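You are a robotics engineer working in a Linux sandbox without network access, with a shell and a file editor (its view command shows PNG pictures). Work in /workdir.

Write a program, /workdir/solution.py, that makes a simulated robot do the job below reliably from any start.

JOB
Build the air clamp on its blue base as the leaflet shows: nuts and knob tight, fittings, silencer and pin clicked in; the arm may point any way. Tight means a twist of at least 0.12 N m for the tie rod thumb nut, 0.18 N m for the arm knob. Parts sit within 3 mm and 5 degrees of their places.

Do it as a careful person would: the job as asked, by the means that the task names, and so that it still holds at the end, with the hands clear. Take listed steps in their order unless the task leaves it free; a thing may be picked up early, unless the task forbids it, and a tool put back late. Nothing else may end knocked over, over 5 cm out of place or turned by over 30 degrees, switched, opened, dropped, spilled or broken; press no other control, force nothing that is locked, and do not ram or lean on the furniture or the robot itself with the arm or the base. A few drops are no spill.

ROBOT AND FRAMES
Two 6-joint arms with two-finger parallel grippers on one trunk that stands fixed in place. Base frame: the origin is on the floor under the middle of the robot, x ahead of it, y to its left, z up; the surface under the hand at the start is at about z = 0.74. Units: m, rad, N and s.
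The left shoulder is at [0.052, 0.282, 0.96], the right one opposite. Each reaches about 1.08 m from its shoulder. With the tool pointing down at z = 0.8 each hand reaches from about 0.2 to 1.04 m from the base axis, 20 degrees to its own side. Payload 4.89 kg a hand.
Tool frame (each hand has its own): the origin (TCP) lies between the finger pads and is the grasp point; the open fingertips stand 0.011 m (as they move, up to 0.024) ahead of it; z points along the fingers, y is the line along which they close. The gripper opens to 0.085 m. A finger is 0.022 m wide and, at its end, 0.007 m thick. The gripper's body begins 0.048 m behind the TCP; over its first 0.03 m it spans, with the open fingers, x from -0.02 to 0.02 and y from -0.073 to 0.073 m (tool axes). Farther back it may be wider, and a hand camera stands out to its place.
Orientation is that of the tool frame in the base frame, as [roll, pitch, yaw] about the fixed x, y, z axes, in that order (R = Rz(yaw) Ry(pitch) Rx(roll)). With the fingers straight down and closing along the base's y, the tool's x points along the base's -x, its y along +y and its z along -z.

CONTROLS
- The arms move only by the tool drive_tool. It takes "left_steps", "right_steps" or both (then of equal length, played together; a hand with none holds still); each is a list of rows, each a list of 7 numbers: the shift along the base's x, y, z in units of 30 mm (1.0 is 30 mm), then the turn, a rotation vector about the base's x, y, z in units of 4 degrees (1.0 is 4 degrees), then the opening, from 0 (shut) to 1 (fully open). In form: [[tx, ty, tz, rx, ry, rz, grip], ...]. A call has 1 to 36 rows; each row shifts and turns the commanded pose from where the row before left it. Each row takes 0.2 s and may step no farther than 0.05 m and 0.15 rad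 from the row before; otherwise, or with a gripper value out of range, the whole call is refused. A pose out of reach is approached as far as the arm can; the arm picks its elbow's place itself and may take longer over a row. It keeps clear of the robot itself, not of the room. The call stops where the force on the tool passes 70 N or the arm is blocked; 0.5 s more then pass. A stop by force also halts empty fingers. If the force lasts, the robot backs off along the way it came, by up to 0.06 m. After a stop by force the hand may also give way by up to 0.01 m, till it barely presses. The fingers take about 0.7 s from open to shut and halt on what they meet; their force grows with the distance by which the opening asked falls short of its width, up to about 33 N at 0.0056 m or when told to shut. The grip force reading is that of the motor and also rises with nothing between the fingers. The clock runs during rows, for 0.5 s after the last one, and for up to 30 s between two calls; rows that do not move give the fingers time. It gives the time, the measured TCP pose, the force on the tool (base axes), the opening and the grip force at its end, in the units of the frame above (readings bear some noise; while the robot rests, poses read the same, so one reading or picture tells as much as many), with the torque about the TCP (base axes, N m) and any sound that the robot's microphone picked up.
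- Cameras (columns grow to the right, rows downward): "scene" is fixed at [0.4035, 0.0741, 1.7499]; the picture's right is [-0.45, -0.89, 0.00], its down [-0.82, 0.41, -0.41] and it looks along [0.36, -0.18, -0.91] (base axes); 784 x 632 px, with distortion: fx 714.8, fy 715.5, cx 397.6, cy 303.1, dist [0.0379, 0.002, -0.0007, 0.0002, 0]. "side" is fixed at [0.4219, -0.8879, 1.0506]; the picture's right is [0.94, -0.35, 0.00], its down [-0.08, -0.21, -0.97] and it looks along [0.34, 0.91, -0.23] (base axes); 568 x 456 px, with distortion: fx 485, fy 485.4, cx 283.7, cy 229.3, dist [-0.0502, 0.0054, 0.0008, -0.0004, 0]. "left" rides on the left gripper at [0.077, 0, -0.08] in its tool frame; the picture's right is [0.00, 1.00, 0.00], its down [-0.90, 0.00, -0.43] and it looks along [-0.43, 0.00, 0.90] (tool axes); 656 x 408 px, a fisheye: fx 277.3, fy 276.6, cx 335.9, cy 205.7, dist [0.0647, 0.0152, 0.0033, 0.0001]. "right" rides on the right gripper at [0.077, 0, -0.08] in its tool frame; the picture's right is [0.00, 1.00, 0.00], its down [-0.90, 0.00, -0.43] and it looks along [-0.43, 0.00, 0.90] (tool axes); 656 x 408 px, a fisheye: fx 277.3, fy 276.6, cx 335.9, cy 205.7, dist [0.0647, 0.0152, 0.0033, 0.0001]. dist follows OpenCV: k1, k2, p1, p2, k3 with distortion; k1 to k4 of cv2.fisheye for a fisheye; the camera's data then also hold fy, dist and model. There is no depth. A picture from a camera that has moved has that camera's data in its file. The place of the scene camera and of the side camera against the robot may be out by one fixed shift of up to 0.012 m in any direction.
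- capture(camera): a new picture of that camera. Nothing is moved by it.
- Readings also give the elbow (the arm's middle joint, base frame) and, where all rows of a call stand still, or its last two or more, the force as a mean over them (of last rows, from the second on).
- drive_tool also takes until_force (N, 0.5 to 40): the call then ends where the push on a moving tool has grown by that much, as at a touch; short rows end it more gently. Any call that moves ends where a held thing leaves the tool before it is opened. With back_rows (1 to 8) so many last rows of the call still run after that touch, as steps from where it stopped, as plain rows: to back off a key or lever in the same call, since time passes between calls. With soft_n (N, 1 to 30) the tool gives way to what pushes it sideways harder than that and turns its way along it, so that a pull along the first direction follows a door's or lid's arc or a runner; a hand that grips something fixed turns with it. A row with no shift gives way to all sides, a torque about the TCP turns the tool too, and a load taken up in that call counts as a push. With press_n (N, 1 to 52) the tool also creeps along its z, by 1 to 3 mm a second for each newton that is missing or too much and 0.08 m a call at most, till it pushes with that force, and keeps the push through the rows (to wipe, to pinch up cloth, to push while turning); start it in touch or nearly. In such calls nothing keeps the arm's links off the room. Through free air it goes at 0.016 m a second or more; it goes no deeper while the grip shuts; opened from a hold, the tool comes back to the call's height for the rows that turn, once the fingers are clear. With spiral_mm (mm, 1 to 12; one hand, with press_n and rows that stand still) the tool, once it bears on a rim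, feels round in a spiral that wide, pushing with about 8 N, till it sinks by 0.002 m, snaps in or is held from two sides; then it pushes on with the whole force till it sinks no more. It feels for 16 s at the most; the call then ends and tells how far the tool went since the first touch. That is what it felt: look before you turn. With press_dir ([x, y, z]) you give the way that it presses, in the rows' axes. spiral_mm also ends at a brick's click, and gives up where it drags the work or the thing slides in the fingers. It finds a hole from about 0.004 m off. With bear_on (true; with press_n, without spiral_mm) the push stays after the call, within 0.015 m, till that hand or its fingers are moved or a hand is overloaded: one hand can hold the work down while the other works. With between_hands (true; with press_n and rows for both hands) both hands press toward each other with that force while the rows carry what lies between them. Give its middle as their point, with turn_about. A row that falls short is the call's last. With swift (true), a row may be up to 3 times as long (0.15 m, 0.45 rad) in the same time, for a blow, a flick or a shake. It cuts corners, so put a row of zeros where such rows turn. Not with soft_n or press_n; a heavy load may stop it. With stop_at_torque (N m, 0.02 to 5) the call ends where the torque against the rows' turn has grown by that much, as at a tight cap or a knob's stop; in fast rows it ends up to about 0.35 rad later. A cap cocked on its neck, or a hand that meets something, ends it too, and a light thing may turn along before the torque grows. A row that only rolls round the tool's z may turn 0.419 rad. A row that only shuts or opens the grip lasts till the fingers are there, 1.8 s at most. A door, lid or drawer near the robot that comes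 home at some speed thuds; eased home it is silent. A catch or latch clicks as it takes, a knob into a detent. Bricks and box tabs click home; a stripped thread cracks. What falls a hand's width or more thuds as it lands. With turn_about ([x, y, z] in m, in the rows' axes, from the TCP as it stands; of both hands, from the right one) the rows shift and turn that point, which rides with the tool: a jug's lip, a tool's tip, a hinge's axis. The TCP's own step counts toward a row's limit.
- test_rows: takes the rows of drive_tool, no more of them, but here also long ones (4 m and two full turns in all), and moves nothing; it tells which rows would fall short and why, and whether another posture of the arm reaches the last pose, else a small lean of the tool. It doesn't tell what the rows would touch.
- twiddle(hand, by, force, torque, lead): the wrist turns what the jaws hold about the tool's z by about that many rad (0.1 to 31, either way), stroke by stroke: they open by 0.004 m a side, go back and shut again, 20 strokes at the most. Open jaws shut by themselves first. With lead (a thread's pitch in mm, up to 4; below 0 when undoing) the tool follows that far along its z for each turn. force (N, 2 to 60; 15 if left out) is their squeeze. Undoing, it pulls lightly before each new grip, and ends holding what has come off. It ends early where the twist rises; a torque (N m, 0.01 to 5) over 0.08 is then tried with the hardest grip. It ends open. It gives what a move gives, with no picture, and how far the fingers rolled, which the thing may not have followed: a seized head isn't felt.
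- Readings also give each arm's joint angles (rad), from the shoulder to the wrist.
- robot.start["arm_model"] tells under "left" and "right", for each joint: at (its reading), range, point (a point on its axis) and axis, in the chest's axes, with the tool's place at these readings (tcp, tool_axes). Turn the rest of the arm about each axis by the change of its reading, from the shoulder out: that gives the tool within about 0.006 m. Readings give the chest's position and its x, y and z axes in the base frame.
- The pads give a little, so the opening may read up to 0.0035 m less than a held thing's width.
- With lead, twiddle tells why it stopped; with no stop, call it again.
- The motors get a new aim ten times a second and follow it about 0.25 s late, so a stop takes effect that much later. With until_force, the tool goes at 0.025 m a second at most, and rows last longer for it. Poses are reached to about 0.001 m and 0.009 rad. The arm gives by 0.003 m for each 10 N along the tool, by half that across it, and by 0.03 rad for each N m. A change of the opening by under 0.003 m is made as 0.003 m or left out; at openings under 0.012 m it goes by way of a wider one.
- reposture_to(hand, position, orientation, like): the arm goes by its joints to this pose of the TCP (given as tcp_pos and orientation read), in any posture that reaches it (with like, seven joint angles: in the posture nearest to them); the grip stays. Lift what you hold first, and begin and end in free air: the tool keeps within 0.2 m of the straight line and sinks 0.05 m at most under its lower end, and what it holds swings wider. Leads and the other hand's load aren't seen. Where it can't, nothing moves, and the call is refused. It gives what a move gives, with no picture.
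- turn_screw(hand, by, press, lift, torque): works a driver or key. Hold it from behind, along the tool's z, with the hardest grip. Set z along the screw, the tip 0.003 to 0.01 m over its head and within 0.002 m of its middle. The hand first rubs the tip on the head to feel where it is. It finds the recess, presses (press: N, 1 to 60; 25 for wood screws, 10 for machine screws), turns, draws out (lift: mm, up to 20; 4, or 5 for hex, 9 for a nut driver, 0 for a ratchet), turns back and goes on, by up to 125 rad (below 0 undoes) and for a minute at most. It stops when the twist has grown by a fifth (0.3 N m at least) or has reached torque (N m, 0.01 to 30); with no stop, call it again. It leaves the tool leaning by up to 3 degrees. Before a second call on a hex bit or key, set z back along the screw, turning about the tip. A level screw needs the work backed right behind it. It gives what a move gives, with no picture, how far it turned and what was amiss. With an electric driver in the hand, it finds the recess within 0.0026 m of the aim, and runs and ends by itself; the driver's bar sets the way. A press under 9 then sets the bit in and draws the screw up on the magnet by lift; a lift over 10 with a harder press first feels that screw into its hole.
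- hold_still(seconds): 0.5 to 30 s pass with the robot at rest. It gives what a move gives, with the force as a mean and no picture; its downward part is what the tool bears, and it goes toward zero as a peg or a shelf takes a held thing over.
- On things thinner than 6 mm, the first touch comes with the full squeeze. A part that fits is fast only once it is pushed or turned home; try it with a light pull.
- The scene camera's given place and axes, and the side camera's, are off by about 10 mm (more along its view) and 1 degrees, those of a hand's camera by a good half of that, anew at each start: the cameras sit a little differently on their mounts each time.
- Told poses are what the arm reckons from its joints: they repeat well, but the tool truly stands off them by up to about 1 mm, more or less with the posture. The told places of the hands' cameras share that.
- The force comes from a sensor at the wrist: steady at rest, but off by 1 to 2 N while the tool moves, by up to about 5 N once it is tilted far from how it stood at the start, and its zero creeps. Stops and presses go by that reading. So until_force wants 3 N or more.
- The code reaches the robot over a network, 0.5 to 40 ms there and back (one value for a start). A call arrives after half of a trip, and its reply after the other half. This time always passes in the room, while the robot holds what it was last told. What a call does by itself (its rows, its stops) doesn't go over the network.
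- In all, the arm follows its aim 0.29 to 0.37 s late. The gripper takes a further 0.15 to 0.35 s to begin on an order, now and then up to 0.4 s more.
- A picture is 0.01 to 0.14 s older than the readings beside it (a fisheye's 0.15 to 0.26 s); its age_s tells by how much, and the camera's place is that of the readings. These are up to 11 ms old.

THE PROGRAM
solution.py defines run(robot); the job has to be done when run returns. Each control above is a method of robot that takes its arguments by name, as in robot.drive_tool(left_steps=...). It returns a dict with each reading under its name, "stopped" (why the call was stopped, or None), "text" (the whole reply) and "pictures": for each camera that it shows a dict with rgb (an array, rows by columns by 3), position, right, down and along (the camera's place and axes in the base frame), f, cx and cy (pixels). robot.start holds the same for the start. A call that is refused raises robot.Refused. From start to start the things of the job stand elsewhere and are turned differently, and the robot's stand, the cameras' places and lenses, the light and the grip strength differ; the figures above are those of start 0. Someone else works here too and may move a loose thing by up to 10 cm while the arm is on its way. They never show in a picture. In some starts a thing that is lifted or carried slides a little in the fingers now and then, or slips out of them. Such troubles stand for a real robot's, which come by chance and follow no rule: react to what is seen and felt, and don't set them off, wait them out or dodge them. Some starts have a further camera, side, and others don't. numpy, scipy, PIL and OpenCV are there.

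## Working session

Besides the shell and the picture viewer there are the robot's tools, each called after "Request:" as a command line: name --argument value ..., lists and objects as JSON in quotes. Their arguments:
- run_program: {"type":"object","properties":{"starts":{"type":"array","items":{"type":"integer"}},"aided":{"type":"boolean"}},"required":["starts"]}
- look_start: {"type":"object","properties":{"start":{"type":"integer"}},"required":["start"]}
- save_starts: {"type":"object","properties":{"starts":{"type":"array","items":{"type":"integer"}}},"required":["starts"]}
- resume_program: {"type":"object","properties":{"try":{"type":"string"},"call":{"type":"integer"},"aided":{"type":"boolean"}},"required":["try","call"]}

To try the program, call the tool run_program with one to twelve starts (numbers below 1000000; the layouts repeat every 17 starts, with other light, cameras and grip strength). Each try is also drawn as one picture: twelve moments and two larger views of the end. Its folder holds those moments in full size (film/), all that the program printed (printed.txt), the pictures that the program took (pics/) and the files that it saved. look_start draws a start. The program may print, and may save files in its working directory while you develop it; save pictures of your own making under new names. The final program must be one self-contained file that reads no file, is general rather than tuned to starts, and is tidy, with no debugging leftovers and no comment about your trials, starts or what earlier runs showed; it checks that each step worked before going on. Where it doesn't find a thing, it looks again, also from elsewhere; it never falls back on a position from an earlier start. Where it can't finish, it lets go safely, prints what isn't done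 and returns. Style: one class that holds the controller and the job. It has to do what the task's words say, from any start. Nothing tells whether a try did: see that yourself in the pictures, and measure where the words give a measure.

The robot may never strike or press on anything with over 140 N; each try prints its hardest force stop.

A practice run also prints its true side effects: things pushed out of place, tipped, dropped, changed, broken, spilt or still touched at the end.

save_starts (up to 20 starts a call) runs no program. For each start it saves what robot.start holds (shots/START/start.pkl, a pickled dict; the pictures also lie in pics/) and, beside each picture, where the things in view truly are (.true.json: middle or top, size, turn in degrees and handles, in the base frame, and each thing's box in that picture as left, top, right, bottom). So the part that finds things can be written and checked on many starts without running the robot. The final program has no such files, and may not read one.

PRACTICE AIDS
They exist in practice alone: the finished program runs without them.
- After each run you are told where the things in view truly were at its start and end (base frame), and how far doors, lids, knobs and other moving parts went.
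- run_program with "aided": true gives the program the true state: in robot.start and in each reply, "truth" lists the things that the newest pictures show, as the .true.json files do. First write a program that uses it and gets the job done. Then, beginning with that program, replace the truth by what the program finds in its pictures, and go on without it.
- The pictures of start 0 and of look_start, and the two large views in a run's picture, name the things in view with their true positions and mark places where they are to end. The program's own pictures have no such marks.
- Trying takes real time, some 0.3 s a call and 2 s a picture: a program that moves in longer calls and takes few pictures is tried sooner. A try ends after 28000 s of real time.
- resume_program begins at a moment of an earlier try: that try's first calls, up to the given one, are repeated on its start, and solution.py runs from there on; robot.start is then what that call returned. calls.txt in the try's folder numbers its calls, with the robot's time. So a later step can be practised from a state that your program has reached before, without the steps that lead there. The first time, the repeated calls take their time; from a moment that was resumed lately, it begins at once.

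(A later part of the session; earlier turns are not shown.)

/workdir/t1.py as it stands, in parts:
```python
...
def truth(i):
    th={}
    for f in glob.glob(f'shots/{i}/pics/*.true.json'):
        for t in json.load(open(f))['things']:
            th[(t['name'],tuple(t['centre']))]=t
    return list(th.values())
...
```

```bash
cd /workdir; ls; ls runs; cat devfull.py; cat kin.py; cat efit.py
```

```text
cal_l0.pkl
cal_r0.pkl
devbase.py
devfull.py
efit.py
kin.py
lib.py
mont.py
pics
rect.py
runs
shots
solution.py
start0
t1.py
t2.py
t3.py
t4.py
t5.py
t6.py
t7.py
v
002_start0
003_start0
004_start0
005_start0
006_start0
007_start0
008_start0
009_start0
010_start0
011_start1
import numpy as np, cv2, pickle
from scipy.spatial.transform import Rotation as Rot

DOWN = Rot.from_matrix([[-1, 0, 0], [0, 1, 0], [0, 0, -1]])
def down(yaw=0.0, pitch=0.0):
    return Rot.from_euler('z', yaw, degrees=True) * Rot.from_euler('y', -pitch, degrees=True) * DOWN

class Dev:
    def __init__(s, robot):
        s.r = robot; s.last = robot.start; s.grip = {h: min(1.0, robot.start[h + '_opening'] / 0.085) for h in ('left', 'right')}; s.n = 0
    def pose(s, h):
        return np.array(s.last[h + '_tcp_pos']), Rot.from_euler('xyz', s.last[h + '_orientation'])
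    def move(s, h, p=None, R=None, grip=None, step=0.04, astep=0.13, still=0, **kw):
        p0, R0 = s.pose(h)
        p = p0 if p is None else np.array(p, float); R = R0 if R is None else R
        if grip is not None: s.grip[h] = grip
        rv = (R * R0.inv()).as_rotvec(); d = p - p0
        n = max(1, int(np.ceil(max(np.linalg.norm(d) / step, np.linalg.norm(rv) / astep))))
        rows = [list(d / n / 0.03) + list(np.degrees(rv) / n / 4) + [s.grip[h]]] * n + [[0] * 6 + [s.grip[h]]] * still
        while rows:
            s.last = s.r.drive_tool(**{h + '_steps': [[float(x) for x in r] for r in rows[:36]]}, **kw); rows = rows[36:]
            if s.last['stopped']: break
        return s.last
    def show(s, h, tag=''):
        l = s.last
        print(tag, l['time'], l[h + '_tcp_pos'], l[h + '_orientation'], 'F', l[h + '_ft_force'], 'T', l[h + '_ft_torque'], 'o', l[h + '_opening'], l[h + '_gripper_force'], (l['stopped'] or '')[:70])
    def snap(s, cam, name):
        r = s.r.capture(camera=cam); p = dict(r['pictures'][cam])
        if cam in ('left', 'right'):
            src = r if cam + '_tcp_pos' in r else s.last
            p['tcp'] = src[cam + '_tcp_pos']; p['rpy'] = src[cam + '_orientation']; p['opening'] = src[cam + '_opening']
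        cv2.imwrite(f'my_{name}.png', p['rgb'][..., ::-1])
        q = {k: v for k, v in p.items() if k != 'rgb'}
        pickle.dump(q, open(f'my_{name}.pkl', 'wb'))
        return r
    def cam_at(s, h, c, R, **kw):
        return s.move(h, np.array(c) - R.apply([0.077, 0, -0.08]), R, **kw)
def span(h,p,R):
    s=1 if h=='left' else -1
    M=R.as_matrix(); z=M[:,2]
    B=np.array([0.06,0.42*s,0.96]); W=np.array(p)-0.242*z; v=W-B
    a=np.arctan2(v[1],v[0])+s*np.arcsin(0.1333/np.hypot(v[0],v[1]))
    e=np.array([np.cos(a),np.sin(a),0]); t=np.array([-np.sin(a),np.cos(a),0])
    a5=np.cross(z,t); a5/=np.linalg.norm(a5)
    q=v-0.0997*a5
    y0=np.cross(a5,z)
    roll=np.arctan2(np.cross(y0,M[:,1])@z,y0@M[:,1])
    return np.hypot(q@e,q[2]),np.degrees(roll)

def tip(w):
    return 0.024 - 0.05715 * (1 - np.sqrt(1 - (w / 2 / 0.05715 - 0.1) ** 2))
def fine(d, h, p, R, n=3, tol=0.0003):
    for i in range(n):
        e = d.pose(h)[0] - p
        if np.linalg.norm(e) < tol and (d.pose(h)[1] * R.inv()).magnitude() < 0.005: break
        d.move(h, p, R, still=1)
    print('   fine err', np.round((d.pose(h)[0] - p) * 1000, 2), np.round((d.pose(h)[1] * R.inv()).as_rotvec() * 1000, 1))
def go(d, h, p, R, grip=None, z=0.93):
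    p0 = d.pose(h)[0]
    if p0[2] < z - 0.005: d.move(h, [p0[0], p0[1], z], step=0.02)
    d.move(h, [p[0], p[1], max(z, p[2])], R, grip=grip)
    d.move(h, p, R, step=0.02)
def tail(d):
    print('   TEXT', [l for l in d.last['text'].split('\n') if not l.startswith(('left_', 'right_', 'chest', 'time', 'left joints', 'right joints'))])

def pick(d, h, c, yaw, tilt, w, low, force=1.0, z=0.93, op=0.012):
    """c: part's bottom centre; low: height of the fingertips' lowest corner over it."""
    R = down(yaw, tilt); t = np.radians(tilt); c = np.array(c, float)
    tipc = c + [0, 0, low + 0.010 * abs(np.sin(t))]
    tipc = tipc + down(yaw).apply([-1, 0, 0]) * 0.006 * np.sin(t)
    p = tipc - R.apply([0, 0, tip(w)])
    print('pick span', span(h, p, R))
    go(d, h, p + [0, 0, 0.02], R, grip=(w + op) / 0.085, z=z); d.move(h, p, R, step=0.01); fine(d, h, p, R, 2, 0.0005)
    d.move(h, grip=max(0, w - 0.006 * force) / 0.085, still=2); d.show(h, 'gripped')
    p0, R0 = d.pose(h); off = R0.inv().apply(c - p0); off[1] = 0
    return off
def put(d, h, off, yaw, tilt, xy, ztop, zseat, name, z=0.93, f=5, lift=True, err=(0, 0)):
    R = down(yaw, tilt); xy = np.array(xy) + err
    p = np.r_[xy, ztop + 0.003] - R.apply(off); print('put span', span(h, p, R))
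    go(d, h, p, R, z=max(z, p[2] + 0.005)); fine(d, h, p, R); d.snap(h, name + '0'); d.show(h, 'hover')
    q = np.r_[xy, zseat] - R.apply(off); q[:2] = d.pose(h)[0][:2]
    d.move(h, q, d.pose(h)[1], step=0.004, until_force=f); d.show(h, 'down')
    print('   bottom at', round(d.pose(h)[0][2] + R.apply(off)[2], 4), 'top', ztop, 'seat', zseat)
def release(d, h, name, up=0.93):
    d.move(h, grip=min(1, (d.last[h + '_opening'] + 0.008) / 0.085), still=2); tail(d)
    p = d.pose(h)[0]; d.move(h, [p[0], p[1], max(up, p[2] + 0.03)], step=0.02); d.snap(h, name + '1')
import numpy as np
from scipy.spatial.transform import Rotation as Rot
DOWN = Rot.from_matrix([[-1, 0, 0], [0, 1, 0], [0, 0, -1]])
def down(yaw=0.0, pitch=0.0):
    return Rot.from_euler('z', yaw, degrees=True) * Rot.from_euler('y', -pitch, degrees=True) * DOWN
def span(h,p,R):
    s=1 if h=='left' else -1
    M=R.as_matrix(); z=M[:,2]
    B=np.array([0.06,0.42*s,0.96]); W=np.array(p)-0.242*z; v=W-B
    a=np.arctan2(v[1],v[0])+s*np.arcsin(0.1333/np.hypot(v[0],v[1]))
    e=np.array([np.cos(a),np.sin(a),0]); t=np.array([-np.sin(a),np.cos(a),0])
    a5=np.cross(z,t); a5/=np.linalg.norm(a5)
    q=v-0.0997*a5
    y0=np.cross(a5,z)
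    roll=np.arctan2(np.cross(y0,M[:,1])@z,y0@M[:,1])
    return np.hypot(q@e,q[2]),np.degrees(roll)
import numpy as np, cv2, pickle
from scipy.spatial.transform import Rotation as Rot
from scipy.optimize import least_squares
from scipy.ndimage import gaussian_filter1d
np.set_printoptions(precision=2,suppress=True,linewidth=200)
def load(d,n):
    p=pickle.load(open(f'{d}/my_{n}.pkl','rb')); p['bgr']=cv2.imread(f'{d}/my_{n}.png'); p['im']=p['bgr'][...,::-1].astype(np.float32); p['name']=n
    p['R']=Rot.from_matrix(np.array([p['right'],p['down'],p['along']]).T).as_matrix(); p['o']=np.array(p['position'])
    return p
MOUNT=Rot.from_euler('xyz',[-25.5,0,90],degrees=True).as_matrix(); MPOS=np.array([0.077,0,-0.0795])
def cam(p,c,mix=0.0):
    R,o=p['R'],p['o']
    if mix:
        Rt=Rot.from_euler('xyz',p['rpy']).as_matrix(); o2=np.array(p['tcp'])+Rt@MPOS; R2=Rt@MOUNT
        o=o+(o2-o)*mix; R=R@Rot.from_rotvec(Rot.from_matrix(R.T@R2).as_rotvec()*mix).as_matrix()
    return R@Rot.from_rotvec(c[3:6]).as_matrix(), o+R@c[:3]
def proj(p,Ro,P):
    q=(P-Ro[1])@Ro[0]; r=np.hypot(q[...,0],q[...,1])+1e-12; th=np.arctan2(r,q[...,2]); k=p['dist']; t2=th*th
    d=th*(1+t2*(k[0]+t2*(k[1]+t2*(k[2]+t2*k[3]))))/r
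    return np.stack([p['cx']+p['f']*d*q[...,0],p['cy']+p['fy']*d*q[...,1]],-1)
def circle(c,r,n=24):
    a=(np.arange(n)+.5)*2*np.pi/n
    return np.c_[c[0]+r*np.cos(a),c[1]+r*np.sin(a),np.full(n,c[2]),-np.sin(a),np.cos(a),0*a]
def seg(a,b,n=10,m=0.08):
    a=np.array(a,float);b=np.array(b,float);t=np.linspace(m,1-m,n)[:,None]
    return np.c_[a+(b-a)*t,np.tile((b-a)/np.linalg.norm(b-a),(n,1))]
def rectangle(x0,x1,y0,y1,z,n=12):
    c=[(x0,y0,z),(x1,y0,z),(x1,y1,z),(x0,y1,z)]
    return np.vstack([seg(c[i],c[(i+1)%4],n) for i in range(4)])
def place(E,x,y,yaw,z=0):
    R=Rot.from_euler('z',yaw).as_matrix(); return np.c_[E[:,:3]@R.T+[x,y,z],E[:,3:]@R.T]
def search(p,Ro,E,rng,minc=6):
    u=proj(p,Ro,E[:,:3]); t=proj(p,Ro,E[:,:3]+E[:,3:]*1e-4)-u; t/=np.linalg.norm(t,axis=1,keepdims=True)+1e-12
    n=np.c_[t[:,1],-t[:,0]]; s=np.arange(-rng-2,rng+2.01,0.25)
    prof=0
    for k in(-0.7,0,0.7):
        g=(u[:,None]+n[:,None]*s[None,:,None]+t[:,None]*k).astype(np.float32)
        prof=prof+cv2.remap(p['im'],g[...,0],g[...,1],cv2.INTER_CUBIC)/3
    d=np.linalg.norm(gaussian_filter1d(prof,2.0,axis=1,order=1)*4,axis=2)
    w=d*np.exp(-0.5*(s/(rng*1.0))**2); w[:,:8]=0; w[:,-8:]=0
    pk=np.zeros_like(d,bool); pk[:,1:-1]=(d[:,1:-1]>=d[:,:-2])&(d[:,1:-1]>d[:,2:])
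    i=np.argmax(w*pk,1).clip(1,len(s)-2); r=np.arange(len(E)); a,b,c=d[r,i-1],d[r,i],d[r,i+1]
    off=s[i]+0.25*(0.5*(a-c)/np.minimum(a-2*b+c,-1e-6)).clip(-1,1)
    H,W=p['im'].shape[:2]
    ok=(b>minc)&((w*pk)[r,i]>0)&(u[:,0]>5)&(u[:,0]<W-5)&(u[:,1]>5)&(u[:,1]<H-5)
    if 'mask' in p: ok&=p['mask'][u[:,1].clip(0,H-1).astype(int),u[:,0].clip(0,W-1).astype(int)]
    return u+n*off[:,None],n,ok
def draw(p,Ro,E,scale=3,pts=None,box=None,pad=25):
    u=proj(p,Ro,E[:,:3]); im=cv2.resize(p['bgr'],None,fx=scale,fy=scale,interpolation=cv2.INTER_CUBIC)
    for q in (u+.5)*scale-.5: cv2.circle(im,(int(q[0]*16),int(q[1]*16)),16,(0,0,255),-1,cv2.LINE_AA,4)
    c=u.mean(0)*scale
    if box:
        x=int(np.clip(c[0]-box[0]/2,0,im.shape[1]-box[0])); y=int(np.clip(c[1]-box[1]/2,0,im.shape[0]-box[1])); im=im[y:y+box[1],x:x+box[0]]
    return np.ascontiguousarray(im[::-1,::-1])
def ortho(p,Ro,c,z,size,res):
    g=(np.arange(int(size/res))-int(size/res)/2+.5)*res
    X,Y=np.meshgrid(c[0]-g,c[1]-g,indexing='ij'); u=proj(p,Ro,np.stack([X,Y,0*X+z],-1)).astype(np.float32)
    return cv2.remap(p['bgr'],u[...,0],u[...,1],cv2.INTER_CUBIC)
def grid(ims,cols):
    ims=list(ims)
    while len(ims)%cols: ims.append(np.zeros_like(ims[0]))
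    return np.vstack([np.hstack(ims[i:i+cols]) for i in range(0,len(ims),cols)])
def fmask(p):
    m=np.ones((408,656),bool); m[245:,:275]=False; m[245:,385:]=False; m[380:]=False; p['mask']=m; return p
```

```bash
cd /workdir; cat t1.py lib.py; cat t5.py t6.py t7.py; ls start0/pics shots/0 shots/0/pics
```

```text
from lib import *
import json,glob,pickle
np.set_printoptions(precision=3,suppress=True,linewidth=200)
def truth(i):
    th={}
    for f in glob.glob(f'shots/{i}/pics/*.true.json'):
        for t in json.load(open(f))['things']:
            th[(t['name'],tuple(t['centre']))]=t
    return list(th.values())
if __name__=='__main__':
  for i in range(17):
    s=pickle.load(open(f'shots/{i}/start.pkl','rb')); T=truth(i)
    p=s['pictures']['scene']; im=p['rgb'].astype(float)
    m=((im[...,2]>1.6*im[...,0]+5)&(im[...,2]>1.25*im[...,1])).astype(np.uint8)
    m=cv2.morphologyEx(m,cv2.MORPH_CLOSE,np.ones((5,5)))
    n,l,st,c=cv2.connectedComponentsWithStats(m)
    o=np.argsort(-st[1:,4])[:2]+1
    P=hit(p,c[o],0.755)
    hd=[t for t in T if t['name']=='cylinder head'][0]['centre']
    b=P[0]+(np.array(hd)-P[1])
    ys,xs=np.nonzero(l==o[0]); Q=hit(p,np.c_[xs,ys],0.76)[:,:2]
    r=cv2.minAreaRect((Q*1000).astype(np.float32))
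    D=lambda q:(np.hypot(q[0]-.06,q[1]-.42),np.hypot(q[0]-.06,q[1]+.42))
    print(i,'base',b[:2],'err',(np.array(hd)-P[1])[:2],np.round(r[1]),round((r[2]+45)%90-45),'D',np.array(D(b+[0.018,0,0])),'far:',[(t['name'][-6:],round(min(D(t['centre'])),3)) for t in T if min(D(t['centre']))>0.90])
  m=s['arm_model']['left']; P=np.array(m['point']); print(P, np.linalg.norm(np.diff(P,axis=0),axis=1))
import numpy as np, cv2
from scipy.spatial.transform import Rotation as Rot
def ray(p, uv):
    uv=np.asarray(uv,float).reshape(-1,1,2)
    K=np.array([[p['f'],0,p['cx']],[0,p.get('fy',p['f']),p['cy']],[0,0,1]])
    d=np.array(p['dist'],float)
    n=(cv2.fisheye.undistortPoints(uv,K,d) if p['model']=='fisheye' else cv2.undistortPoints(uv,K,d)).reshape(-1,2)
    R=np.array([p['right'],p['down'],p['along']])
    v=np.c_[n,np.ones(len(n))]@R
    return v/np.linalg.norm(v,axis=1,keepdims=True)
def hit(p,uv,z):
    v=ray(p,uv); o=np.array(p['position'])
    return o+v*((z-o[2])/v[:,2])[:,None]
def proj(p,P):
    P=np.asarray(P,float).reshape(-1,3)
    R=np.array([p['right'],p['down'],p['along']])
    c=(P-np.array(p['position']))@R.T
    K=np.array([[p['f'],0,p['cx']],[0,p.get('fy',p['f']),p['cy']],[0,0,1]])
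    d=np.array(p['dist'],float)
    if p['model']=='fisheye':
        return cv2.fisheye.projectPoints(c.reshape(-1,1,3),np.zeros(3),np.zeros(3),K,d)[0].reshape(-1,2)
    return cv2.projectPoints(c,np.zeros(3),np.zeros(3),K,d)[0].reshape(-1,2)
def tri(rs):
    A=np.zeros((3,3));b=np.zeros(3)
    for o,v in rs:
        M=np.eye(3)-np.outer(v,v);A+=M;b+=M@np.array(o)
    return np.linalg.solve(A,b)
from efit import *
import glob,os
V=[fmask(load('runs/005_start0',f'cr{k}')) for k in range(20) if os.path.exists(f'runs/005_start0/my_cr{k}.pkl')]
def holes(p):
    res=0.0005; o=ortho(p,cam(p,np.zeros(6)),[0.847,-0.057],0.762,0.16,res).astype(np.float32)[...,0]
    T=np.ones((40,170),np.float32)
    for x in (17,85,153): cv2.circle(T,(x,20),8,0,-1)
    s=cv2.matchTemplate(o,T,cv2.TM_CCOEFF_NORMED); i,j=np.unravel_index(s.argmax(),s.shape)
    c=np.array([0.847-(i+20-160+.5)*res,-0.057-(j+85-160+.5)*res,0.762])
    return proj(p,cam(p,np.zeros(6)),np.array([c+[0,d,0] for d in(-.034,0,.034)])),s.max()
H=[holes(p) for p in V]; print([round(h[1],2) for h in H])
def f(x):
    P=place(np.array([[-.05,d,0,1,0,0] for d in(-.034,0,.034)]),*x[6:10])[:,:3]
    return np.concatenate([(proj(p,cam(p,x[:6]),P)-h[0]).ravel() for p,h in zip(V,H)])
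r=least_squares(f,np.r_[np.zeros(6),0.866,-0.057,0,0.762],loss='soft_l1',x_scale=1e-3); x=r.x; print(x*1000,np.std(r.fun))
def model(d):
    return np.vstack([rectangle(d[0],d[1],-d[2],d[2],0,16)]+[circle([-.05,k*d[3],0],d[4],12) for k in(-1,0,1)]+[circle([d[7],0,d[6]],d[5],16)])
for mix in (0,0.5,1):
  d=np.array([-.063,.027,.046,.034,.004,.0065,.008,0]); z=np.r_[x,d]
  for rng in (4,3,2,2):
    E=place(model(z[10:]),*z[6:10]); M=[search(p,cam(p,z[:6],mix),E,rng) for p in V]
    def g(z):
        E=place(model(z[10:]),*z[6:10])
        return np.concatenate([(((proj(p,cam(p,z[:6],mix),E[:,:3])-m[0])*m[1]).sum(1))[m[2]] for p,m in zip(V,M)])
    r=least_squares(g,z,loss='cauchy',f_scale=0.4,x_scale=1e-3); z=r.x
  print(mix,'cam',z[:6]*1000,'pose',z[6:10]*1000,'dims',z[10:]*1000,'mad',np.median(abs(r.fun)))
  out=[]
  for p,m in zip(V,M):
    def h(w):
        E=place(model(z[10:]),*(z[6:10]+w))
        return (((proj(p,cam(p,z[:6],mix),E[:,:3])-m[0])*m[1]).sum(1))[m[2]]
    rr=least_squares(h,np.zeros(4),loss='cauchy',f_scale=0.3,x_scale=1e-3); out.append(np.r_[rr.x*1000,np.median(abs(rr.fun))])
  print(np.std(out,0),np.mean(out,0))
  if mix==0.5: print(np.array(out)); pickle.dump(z,open('cal_r0.pkl','wb'))
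from efit import *
import glob,os
V=[fmask(load('runs/005_start0',f'cl{k}')) for k in range(20) if os.path.exists(f'runs/005_start0/my_cl{k}.pkl')]
def plate(d):
    return np.vstack([rectangle(-d[0],d[0],-d[1],d[1],0,12)]+[circle([a*d[2],b*d[3],0],d[4],12) for a in(-1,1) for b in (-1,1)]+[circle([0,0,0],d[5],24)])
def cen(p,c,z,r):
    res=0.0005; o=ortho(p,cam(p,np.zeros(6)),c,z,0.09,res).astype(np.float32).sum(2)
    T=np.ones((120,120),np.float32); cv2.circle(T,(60,60),int(r/res),0,-1); k=int(r/res)+10; T=T[60-k:60+k,60-k:60+k]
    s=cv2.matchTemplate(o,T,cv2.TM_CCOEFF_NORMED); i,j=np.unravel_index(s.argmax(),s.shape)
    return proj(p,cam(p,np.zeros(6)),np.array([c[0]-(i+k-90+.5)*res,c[1]-(j+k-90+.5)*res,z]))
C=np.array([[.853,.108,.758],[.825,.246,.757],[.903,.245,.757]])
H=[np.array([cen(p,c,c[2],r) for c,r in zip(C,(.01,.02,.02))]) for p in V]
r=least_squares(lambda x:np.concatenate([(proj(p,cam(p,x),C)-h).ravel() for p,h in zip(V,H)]),np.zeros(6),loss='cauchy',x_scale=1e-3); x=r.x; print(x*1000,np.median(abs(r.fun)))
z=np.r_[x,.853,.108,np.radians(-98),.758,.825,.246,np.radians(-92),.757,.903,.245,np.radians(-90),.757,.046,.027,.036,.019,.0037,.01,.046,.027,.036,.019,.004,.02]
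def allE(z): return np.vstack([place(plate(z[18:24]),*z[6:10]),place(plate(z[24:30]),*z[10:14]),place(plate(z[24:30]),*z[14:18])])
for rng in (4,3,2,2):
    M=[search(p,cam(p,z[:6],.5),allE(z),rng) for p in V]
    def g(z):
        E=allE(z)
        return np.concatenate([(((proj(p,cam(p,z[:6],.5),E[:,:3])-m[0])*m[1]).sum(1))[m[2]] for p,m in zip(V,M)])
    r=least_squares(g,z,loss='cauchy',f_scale=0.4,x_scale=1e-3); z=r.x
print('cam',z[:6]*1000,'\npose',z[6:18].reshape(3,4)*[1000,1000,57.3,1000],'\ndims',z[18:].reshape(2,6)*1000,'mad',np.median(abs(r.fun)))
pickle.dump(z,open('cal_l0.pkl','wb'))
cl=z[:6]; cr=pickle.load(open('cal_r0.pkl','rb'))[:6]
def one(name,c,model,z0,views,rngs=(5,3,2,2)):
    z=np.array(z0,float); W=[fmask(load('runs/003_start0',n)) for n in views]
    for rng in rngs:
        M=[search(p,cam(p,c,.5),model(z),rng) for p in W]
        r=least_squares(lambda z:np.concatenate([(((proj(p,cam(p,c,.5),model(z)[:,:3])-m[0])*m[1]).sum(1))[m[2]] for p,m in zip(W,M)]+[(z-z0)*30]),z,loss='cauchy',f_scale=0.4,x_scale=1e-3); z=r.x
    print(name,z*1000,np.median(abs(r.fun)))
    return [draw(p,cam(p,c,.5),model(z),3,box=(300,300)) for p in W]
ring=lambda z:np.vstack([circle(z[:3],z[3],32),circle(z[:3],z[4],24)])
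I=[]
I+=one('pring',cl,ring,[.706,.35,.748,.018,.0075],['pring','rod','rod_s2'])
I+=one('bring',cl,ring,[.736,.09,.748,.014,.0075],['bring','rod','rod_s2'])
I+=one('barrel',cl,lambda z:place(plate(z[4:]),*z[:4]),[.958,.075,np.radians(2),.79,.046,.027,.036,.019,.0037,.02],['barrel','rod_s2','gask_s'])
I+=one('bush',cr,ring,[.664,-.24,.764,.014,.0075],['bush','bush_s','rack'])
I+=one('nut',cr,ring,[.63,-.3,.762,.008,.003],['bush','bush_s','nut_s'])
I+=one('knob',cr,ring,[.804,-.464,.758,.0135,.004],['knob','knob_s'])
I+=one('wiper',cr,ring,[.987,-.031,.748,.012,.007],['pin_s','base','base_s2'])
I+=one('arm',cr,lambda z:place(np.vstack([rectangle(-z[4],z[4],-z[5],z[5],0),rectangle(z[6]-z[7],z[6]+z[7],-z[7],z[7],0,5),circle([z[8],0,0],z[9],16)]),*z[:4]),[.797,-.212,np.radians(-179),.754,.043,.011,-.03,.0052,.031,.004],['arm','rack_s','base'])
cv2.imwrite('v/a.png',grid(I,6))
from efit import *
from lib import tri
cl=pickle.load(open('cal_l0.pkl','rb'))[:6]; cr=pickle.load(open('cal_r0.pkl','rb'))[:6]
def side(name,c,xy,z0,z1,w=0.05,res=0.00015,d='runs/003_start0'):
    p=load(d,name); Ro=cam(p,c,.5); v=np.array(xy)-Ro[1][:2]; el=np.degrees(np.arctan2(Ro[1][2]-(z0+z1)/2,np.linalg.norm(v))); v/=np.linalg.norm(v); e=np.array([v[1],-v[0]])
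    s=(np.arange(int(w/res))-int(w/res)/2)*res; z=z1-np.arange(int((z1-z0)/res))*res
    S,Z=np.meshgrid(s,z); u=proj(p,Ro,np.stack([xy[0]+e[0]*S,xy[1]+e[1]*S,Z],-1)).astype(np.float32)
    im=cv2.remap(p['bgr'],u[...,0],u[...,1],cv2.INTER_CUBIC)
    for zz in np.arange(np.ceil(z0*200)/200,z1,0.005):
        y=int((z1-zz)/res); cv2.line(im,(0,y),(25,y),(0,0,255)); cv2.line(im,(im.shape[1]//2-3,y),(im.shape[1]//2+3,y),(0,0,255))
        if round(zz*1000)%10==0: cv2.putText(im,str(round(zz*1000-740)),(27,y+4),0,0.4,(0,0,255))
    for x in np.arange(-.02,.021,.005): cv2.line(im,(int(im.shape[1]/2+x/res),0),(int(im.shape[1]/2+x/res),15),(0,0,255))
    cv2.putText(im,'%s %d'%(name,el),(60,30),0,0.5,(255,0,0))
    return im
if __name__=='__main__':
    a=[side('rod_s',cl,[.7065,.2265],.73,.875),side('base_s',cr,[.8631-.0178,-.060+.036],.73,.875),side('base_s2',cr,[.8631-.0178,-.060-.036],.73,.875)]
    b=np.vstack([side('nut_s',cr,[.6637,-.2401],.73,.775),side('base_s2',cr,[.986,-.0755],.73,.83)]); b=cv2.resize(b,a[0].shape[1::-1])
    c=np.vstack([side('nut_s',cr,[.737,-.308],.76,.8325),side('nut_s',cr,[.737,-.382],.76,.8325)]); c=cv2.resize(c,a[0].shape[1::-1])
    cv2.imwrite('v/a.png',np.hstack(a+[b,c]))
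    o=[]
    for n,z in (('rack',.77),('rack_s',.77),('rack',.792),('rack_s',.792)):
        p=load('runs/003_start0',n); o.append(ortho(p,cam(p,cr,.5),[.735,-.32],z,.22,.0003)[266:466])
    cv2.imwrite('v/b.png',grid(o,2))
shots/0:
pics
start.pkl

shots/0/pics:
000_left.json
000_left.png
000_left.true.json
000_right.json
000_right.png
000_right.true.json
000_scene.json
000_scene.png
000_scene.true.json
000_side.json
000_side.png
000_side.true.json

start0/pics:
000_left.json
000_left.png
000_right.json
000_right.png
000_scene.json
000_scene.png
000_side.json
000_side.png
```

View /workdir/start0/pics/000_scene.png

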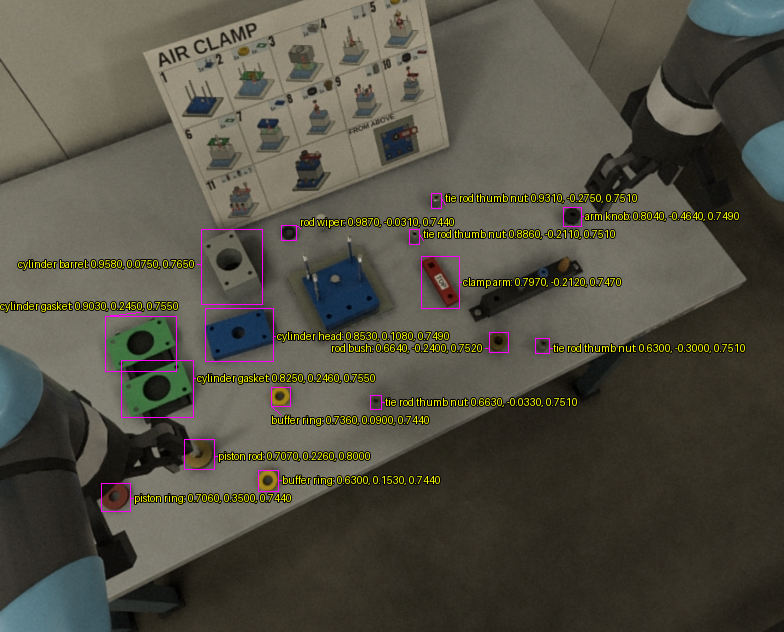

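```bash
cd /workdir; python -c "
from t1 import *
for i in (0,1):
  for t in truth(i): print(i,{k:v for k,v in t.items() if k not in ('box',)})
" | cut -c1-260 | head -40; cat runs/011_start1/calls.txt | head -20; ls runs/011_start1 runs/011_start1/pics | head -70
```

```text
0 {'name': 'cylinder gasket', 'centre': [0.825, 0.246, 0.755], 'size': [0.092, 0.054, 0.003], 'yaw': -92.0, 'tilt': 0, 'foot_top_z': [0.754, 0.757]}
0 {'name': 'cylinder gasket', 'centre': [0.903, 0.245, 0.755], 'size': [0.092, 0.054, 0.003], 'yaw': -90.0, 'tilt': 0, 'foot_top_z': [0.754, 0.757]}
0 {'name': 'buffer ring', 'centre': [0.736, 0.09, 0.744], 'size': [0.028, 0.028, 0.008], 'yaw': -37.0, 'tilt': 0, 'foot_top_z': [0.74, 0.748]}
0 {'name': 'buffer ring', 'centre': [0.63, 0.153, 0.744], 'size': [0.028, 0.028, 0.008], 'yaw': 147.0, 'tilt': 0, 'foot_top_z': [0.74, 0.748]}
0 {'name': 'cylinder barrel', 'centre': [0.958, 0.075, 0.765], 'size': [0.092, 0.054, 0.05], 'yaw': 2.0, 'tilt': 0, 'foot_top_z': [0.74, 0.79]}
0 {'name': 'piston rod', 'centre': [0.707, 0.226, 0.8], 'size': [0.039, 0.039, 0.12], 'yaw': -149.0, 'tilt': 0, 'foot_top_z': [0.74, 0.859]}
0 {'name': 'piston ring', 'centre': [0.706, 0.35, 0.744], 'size': [0.036, 0.036, 0.008], 'yaw': -165.0, 'tilt': 0, 'foot_top_z': [0.74, 0.748]}
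0 {'name': 'cylinder head', 'centre': [0.853, 0.108, 0.749], 'size': [0.092, 0.054, 0.018], 'yaw': -98.0, 'tilt': 0, 'foot_top_z': [0.74, 0.758]}
0 {'name': 'rod bush', 'centre': [0.664, -0.24, 0.752], 'size': [0.028, 0.028, 0.024], 'yaw': 20.0, 'tilt': 0, 'foot_top_z': [0.74, 0.764]}
0 {'name': 'rod wiper', 'centre': [0.987, -0.031, 0.744], 'size': [0.024, 0.024, 0.008], 'yaw': -34.0, 'tilt': 0, 'foot_top_z': [0.74, 0.748]}
0 {'name': 'clamp arm', 'centre': [0.797, -0.212, 0.747], 'size': [0.086, 0.022, 0.014], 'yaw': -179.0, 'tilt': 0, 'foot_top_z': [0.74, 0.754]}
0 {'name': 'tie rod thumb nut', 'centre': [0.931, -0.275, 0.751], 'size': [0.016, 0.016, 0.022], 'yaw': 171.0, 'tilt': 0, 'foot_top_z': [0.74, 0.762]}
0 {'name': 'tie rod thumb nut', 'centre': [0.63, -0.3, 0.751], 'size': [0.016, 0.016, 0.022], 'yaw': 36.0, 'tilt': 0, 'foot_top_z': [0.74, 0.762]}
0 {'name': 'tie rod thumb nut', 'centre': [0.886, -0.211, 0.751], 'size': [0.016, 0.016, 0.022], 'yaw': 114.0, 'tilt': 0, 'foot_top_z': [0.74, 0.762]}
0 {'name': 'tie rod thumb nut', 'centre': [0.663, -0.033, 0.751], 'size': [0.016, 0.016, 0.022], 'yaw': 170.0, 'tilt': 0, 'foot_top_z': [0.74, 0.762]}
0 {'name': 'arm knob', 'centre': [0.804, -0.464, 0.749], 'size': [0.028, 0.028, 0.018], 'yaw': 21.0, 'tilt': 0, 'foot_top_z': [0.74, 0.758]}
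1 {'name': 'cylinder gasket', 'centre': [0.815, 0.345, 0.755], 'size': [0.092, 0.054, 0.003], 'yaw': -90.0, 'tilt': 0, 'foot_top_z': [0.754, 0.757]}
1 {'name': 'cylinder gasket', 'centre': [0.903, 0.345, 0.755], 'size': [0.092, 0.054, 0.003], 'yaw': -90.0, 'tilt': 0, 'foot_top_z': [0.754, 0.757]}
1 {'name': 'buffer ring', 'centre': [0.744, 0.342, 0.744], 'size': [0.028, 0.028, 0.008], 'yaw': 173.0, 'tilt': 0, 'foot_top_z': [0.74, 0.748]}
1 {'name': 'buffer ring', 'centre': [0.642, 0.314, 0.744], 'size': [0.028, 0.028, 0.008], 'yaw': 91.0, 'tilt': 0, 'foot_top_z': [0.74, 0.748]}
1 {'name': 'cylinder barrel', 'centre': [0.973, 0.146, 0.765], 'size': [0.092, 0.054, 0.05], 'yaw': -90.0, 'tilt': 0, 'foot_top_z': [0.74, 0.79]}
1 {'name': 'piston rod', 'centre': [0.71, 0.235, 0.8], 'size': [0.039, 0.039, 0.12], 'yaw': 62.0, 'tilt': 0, 'foot_top_z': [0.74, 0.859]}
1 {'name': 'piston ring', 'centre': [0.96, 0.258, 0.744], 'size': [0.036, 0.036, 0.008], 'yaw': 150.0, 'tilt': 0, 'foot_top_z': [0.74, 0.748]}
1 {'name': 'cylinder head', 'centre': [0.823, 0.221, 0.749], 'size': [0.092, 0.054, 0.018], 'yaw': 53.0, 'tilt': 0, 'foot_top_z': [0.74, 0.758]}
1 {'name': 'rod bush', 'centre': [0.93, -0.118, 0.752], 'size': [0.028, 0.028, 0.024], 'yaw': 53.0, 'tilt': 0, 'foot_top_z': [0.74, 0.764]}
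1 {'name': 'rod wiper', 'centre': [0.798, -0.091, 0.744], 'size': [0.024, 0.024, 0.008], 'yaw': 89.0, 'tilt': 0, 'foot_top_z': [0.74, 0.748]}
1 {'name': 'clamp arm', 'centre': [0.682, 0.107, 0.747], 'size': [0.086, 0.022, 0.014], 'yaw': 24.0, 'tilt': 0, 'foot_top_z': [0.74, 0.754]}
1 {'name': 'tie rod thumb nut', 'centre': [0.748, -0.063, 0.751], 'size': [0.016, 0.016, 0.022], 'yaw': 18.0, 'tilt': 0, 'foot_top_z': [0.74, 0.762]}
1 {'name': 'tie rod thumb nut', 'centre': [0.668, -0.357, 0.751], 'size': [0.016, 0.016, 0.022], 'yaw': -120.0, 'tilt': 0, 'foot_top_z': [0.74, 0.762]}
1 {'name': 'tie rod thumb nut', 'centre': [0.912, -0.2, 0.751], 'size': [0.016, 0.016, 0.022], 'yaw': -14.0, 'tilt': 0, 'foot_top_z': [0.74, 0.762]}
1 {'name': 'tie rod thumb nut', 'centre': [0.706, -0.057, 0.751], 'size': [0.016, 0.016, 0.022], 'yaw': 63.0, 'tilt': 0, 'foot_top_z': [0.74, 0.762]}
1 {'name': 'arm knob', 'centre': [0.655, -0.07, 0.749], 'size': [0.028, 0.028, 0.018], 'yaw': -26.0, 'tilt': 0, 'foot_top_z': [0.74, 0.758]}
1 1.9 s drive_tool
2 4.4 s drive_tool
3 6.0 s drive_tool
4 6.9 s drive_tool
5 7.7 s drive_tool
6 8.6 s drive_tool
7 9.4 s drive_tool
8 10.3 s drive_tool
9 11.2 s drive_tool
10 12.0 s drive_tool
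11 12.9 s drive_tool
12 13.7 s drive_tool
13 14.6 s drive_tool
14 15.4 s drive_tool
15 16.3 s drive_tool
16 17.1 s drive_tool
17 18.0 s drive_tool
18 18.8 s drive_tool
19 19.7 s drive_tool
20 20.6 s drive_tool
runs/011_start1:
calls.txt
film
film.png
pics
printed.txt
solution.py

runs/011_start1/pics:
000_left.json
000_left.png
000_right.json
000_right.png
000_scene.json
000_scene.png
000_side.json
000_side.png
```

```bash
cd /workdir; for r in 007 008 009 010; do echo == $r; diff devfull.py runs/${r}_start0/solution.py | grep '^>' | cut -c3- | tail -32; done; tail -5 runs/007_start0/calls.txt; grep -n "" runs/007_start0/calls.txt | awk '{printf "%s ", $0} END {print ""}' | cut -c1-3000
```

```text
== 007
            if s.last['stopped']: print('stopped', s.last['stopped']); break
        print(tag, l['time'], l[h + '_tcp_pos'], l[h + '_orientation'], 'F', l[h + '_ft_force'], 'T', l[h + '_ft_torque'], 'o', l[h + '_opening'], l[h + '_gripper_force'], l['stopped'])
def run(robot):
    d = Dev(robot); h = 'right'
    d.move('left', [0.6, 0.40, 1.0])
    for w in (0.085, 0.054, 0.028):
        go(d, h, [0.74, -0.12, 0.74 + tip(w) + 0.004], down(), grip=w / 0.085, z=0.80 if w < 0.08 else 0.93)
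        d.move(h, d.pose(h)[0] - [0, 0, 0.008], step=0.001, until_force=4); d.show(h, f'touch {w} expect {0.74 + tip(w):.4f}'); tail(d)
    go(d, h, [0.736, 0.0905, 0.775], down(), grip=0.5); d.snap(h, 'r0')
    fine(d, h, np.array([0.736, 0.0905, 0.7648]), down())
    for w in (0.030, 0.027, 0.024, 0.021, 0.0):
        d.move(h, grip=w / 0.085, still=2); d.show(h, f'grip {w}')
        if w in (0.027, 0.0): d.snap(h, f'r1_{int(w*1000)}')
    d.move(h, grip=0.4, still=2); d.move(h, grip=0.026 / 0.085, still=2); d.show(h, 'regrip')
    B = np.array([0.8643, -0.06, 0.7658])
    go(d, h, B + [0, 0, 0.0248 + 0.009], down(), z=0.89)
    fine(d, h, B + [0, 0, 0.0248 + 0.009], down()); d.snap(h, 'r2')
    d.move(h, B + [0, 0, 0.022], step=0.001, until_force=4); d.show(h, 'down'); tail(d); d.snap(h, 'r3')
    d.move(h, grip=0.42, still=2)
    d.move(h, B + [0, 0, 0.12]); d.snap(h, 'r4')
    d.move(h, [0.7, -0.35, 0.95])
    h = 'left'
    go(d, h, [0.8245, 0.2468, 0.79], down(-91.7), grip=0.8)
    p = np.array([0.8245, 0.2468, 0.7555 + tip(0.054) - 0.008])
    fine(d, h, p, down(-91.7)); d.snap(h, 'g0')
    for w in (0.056, 0.0525):
        d.move(h, grip=w / 0.085, still=2); d.show(h, f'grip {w}')
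    d.snap(h, 'g1')
    go(d, h, [0.73, -0.0, 0.80], down(-91.7), z=0.89); d.snap(h, 'g2'); d.show(h)
    d.move(h, grip=0, still=2); d.show(h, 'full'); d.snap(h, 'g3')
== 008

def run(robot):
    d = Dev(robot); h = 'right'
    BR = [0.8643, -0.06]; BL = [0.8637, -0.0595]
    off = pick(d, h, [0.736, 0.0905, 0.74], 0, 0, 0.028, 0.001)
    put(d, h, off, 90, 0, BR, 0.772, 0.764, 'ring'); release(d, h, 'ring')
    d.move(h, [0.7, -0.4, 0.95], down())
    h = 'left'
    off = pick(d, h, [0.8245, 0.2468, 0.754], -91.7, 22, 0.054, -0.007)
    put(d, h, off, -90, 22, BL, 0.851, 0.764, 'gask'); release(d, h, 'gask')
    off = pick(d, h, [0.9573, 0.075, 0.74], 1.7, 22, 0.054, 0.022)
    put(d, h, off, -90, 22, BL, 0.851, 0.766, 'barrel', z=0.92); release(d, h, 'barrel')
    off = pick(d, h, [0.7065, 0.2265, 0.74], -30, 22, 0.014, 0.07, op=0.02)
    put(d, h, off, -30, 22, BL, 0.852, 0.770, 'rod', z=0.97); release(d, h, 'rod', 0.96)
== 009

def run(robot):
    d = Dev(robot); h = 'left'; d.grip[h] = 0.048 / 0.085
    d.show(h)
    for i in range(6):
        d.move(h, d.pose(h)[0] + [0, 0, 0.008], step=0.004, still=1); d.show(h); tail(d)
    d.snap(h, 'x')
== 010

def run(robot):
    d = Dev(robot); h = 'left'; d.grip[h] = 0.048 / 0.085
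    BR = [0.8643, -0.06]; BL = [0.8637, -0.0595]
    d.move(h, d.pose(h)[0] + [0, 0, 0.14], step=0.02); d.show(h)
    for i in range(2):
        off = pick(d, h, [0.9573, 0.075, 0.74], 1.7, 22, 0.054, 0.022, force=2, op=0.025)
        p = d.pose(h)[0]
        d.move(h, p + [0, 0, 0.14], step=0.02); d.show(h)
        if d.last['stopped']: continue
        d.last = robot.hold_still(seconds=5); d.show(h)
        if i == 0: d.move(h, p, step=0.02); d.show(h)
    put(d, h, off, -90, 22, BL, 0.851, 0.766, 'barrel', z=0.92, f=8); release(d, h, 'barrel')
    off = pick(d, h, [0.7065, 0.2265, 0.74], -30, 22, 0.014, 0.075, op=0.02)
    put(d, h, off, -30, 22, BL, 0.852, 0.770, 'rod', z=0.97, f=8); release(d, h, 'rod', 0.96)
50 73.9 s drive_tool
51 75.7 s drive_tool
52 75.7 s capture
53 77.4 s drive_tool
54 77.4 s capture
1:1 1.8 s drive_tool 2:2 4.1 s drive_tool 3:3 6.6 s drive_tool 4:4 8.8 s drive_tool 5:5 10.2 s drive_tool 6:6 11.8 s drive_tool 7:7 12.9 s drive_tool 8:8 15.2 s drive_tool 9:9 16.3 s drive_tool 10:10 17.9 s drive_tool 11:11 19.1 s drive_tool 12:12 20.9 s drive_tool 13:13 23.4 s drive_tool 14:14 25.3 s drive_tool 15:15 27.7 s drive_tool 16:16 27.7 s capture 17:17 28.8 s drive_tool 18:18 29.9 s drive_tool 19:19 31.1 s drive_tool 20:20 32.8 s drive_tool 21:21 34.1 s drive_tool 22:22 34.1 s capture 23:23 35.9 s drive_tool 24:24 37.6 s drive_tool 25:25 38.9 s drive_tool 26:26 38.9 s capture 27:27 40.5 s drive_tool 28:28 42.0 s drive_tool 29:29 44.1 s drive_tool 30:30 45.8 s drive_tool 31:31 47.6 s drive_tool 32:32 48.7 s drive_tool 33:33 48.7 s capture 34:34 51.9 s drive_tool 35:35 51.9 s capture 36:36 53.9 s drive_tool 37:37 55.2 s drive_tool 38:38 55.2 s capture 39:39 57.8 s drive_tool 40:40 61.1 s drive_tool 41:41 63.2 s drive_tool 42:42 64.3 s drive_tool 43:43 65.4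 s drive_tool 44:44 66.5 s drive_tool 45:45 66.6 s capture 46:46 68.3 s drive_tool 47:47 69.6 s drive_tool 48:48 69.7 s capture 49:49 71.8 s drive_tool 50:50 73.9 s drive_tool 51:51 75.7 s drive_tool 52:52 75.7 s capture 53:53 77.4 s drive_tool 54:54 77.4 s capture 
```

```bash
cd /workdir; ls v | head -50; ls runs/002_start0
```

```text
a.png
b.png
c.png
l0.png
l10.png
l12.png
l13.png
l4.png
l8.png
m0.png
m1.png
m2.png
m3.png
calls.txt
film
film.png
my_all.pkl
my_all.png
my_leaf0.pkl
my_leaf0.png
my_leaf1.pkl
my_leaf1.png
my_leaf10.pkl
my_leaf10.png
my_leaf11.pkl
my_leaf11.png
my_leaf12.pkl
my_leaf12.png
my_leaf13.pkl
my_leaf13.png
my_leaf14.pkl
my_leaf14.png
my_leaf2.pkl
my_leaf2.png
my_leaf3.pkl
my_leaf3.png
my_leaf4.pkl
my_leaf4.png
my_leaf5.pkl
my_leaf5.png
my_leaf6.pkl
my_leaf6.png
my_leaf7.pkl
my_leaf7.png
my_leaf8.pkl
my_leaf8.png
my_leaf9.pkl
my_leaf9.png
pics
printed.txt
solution.py
```

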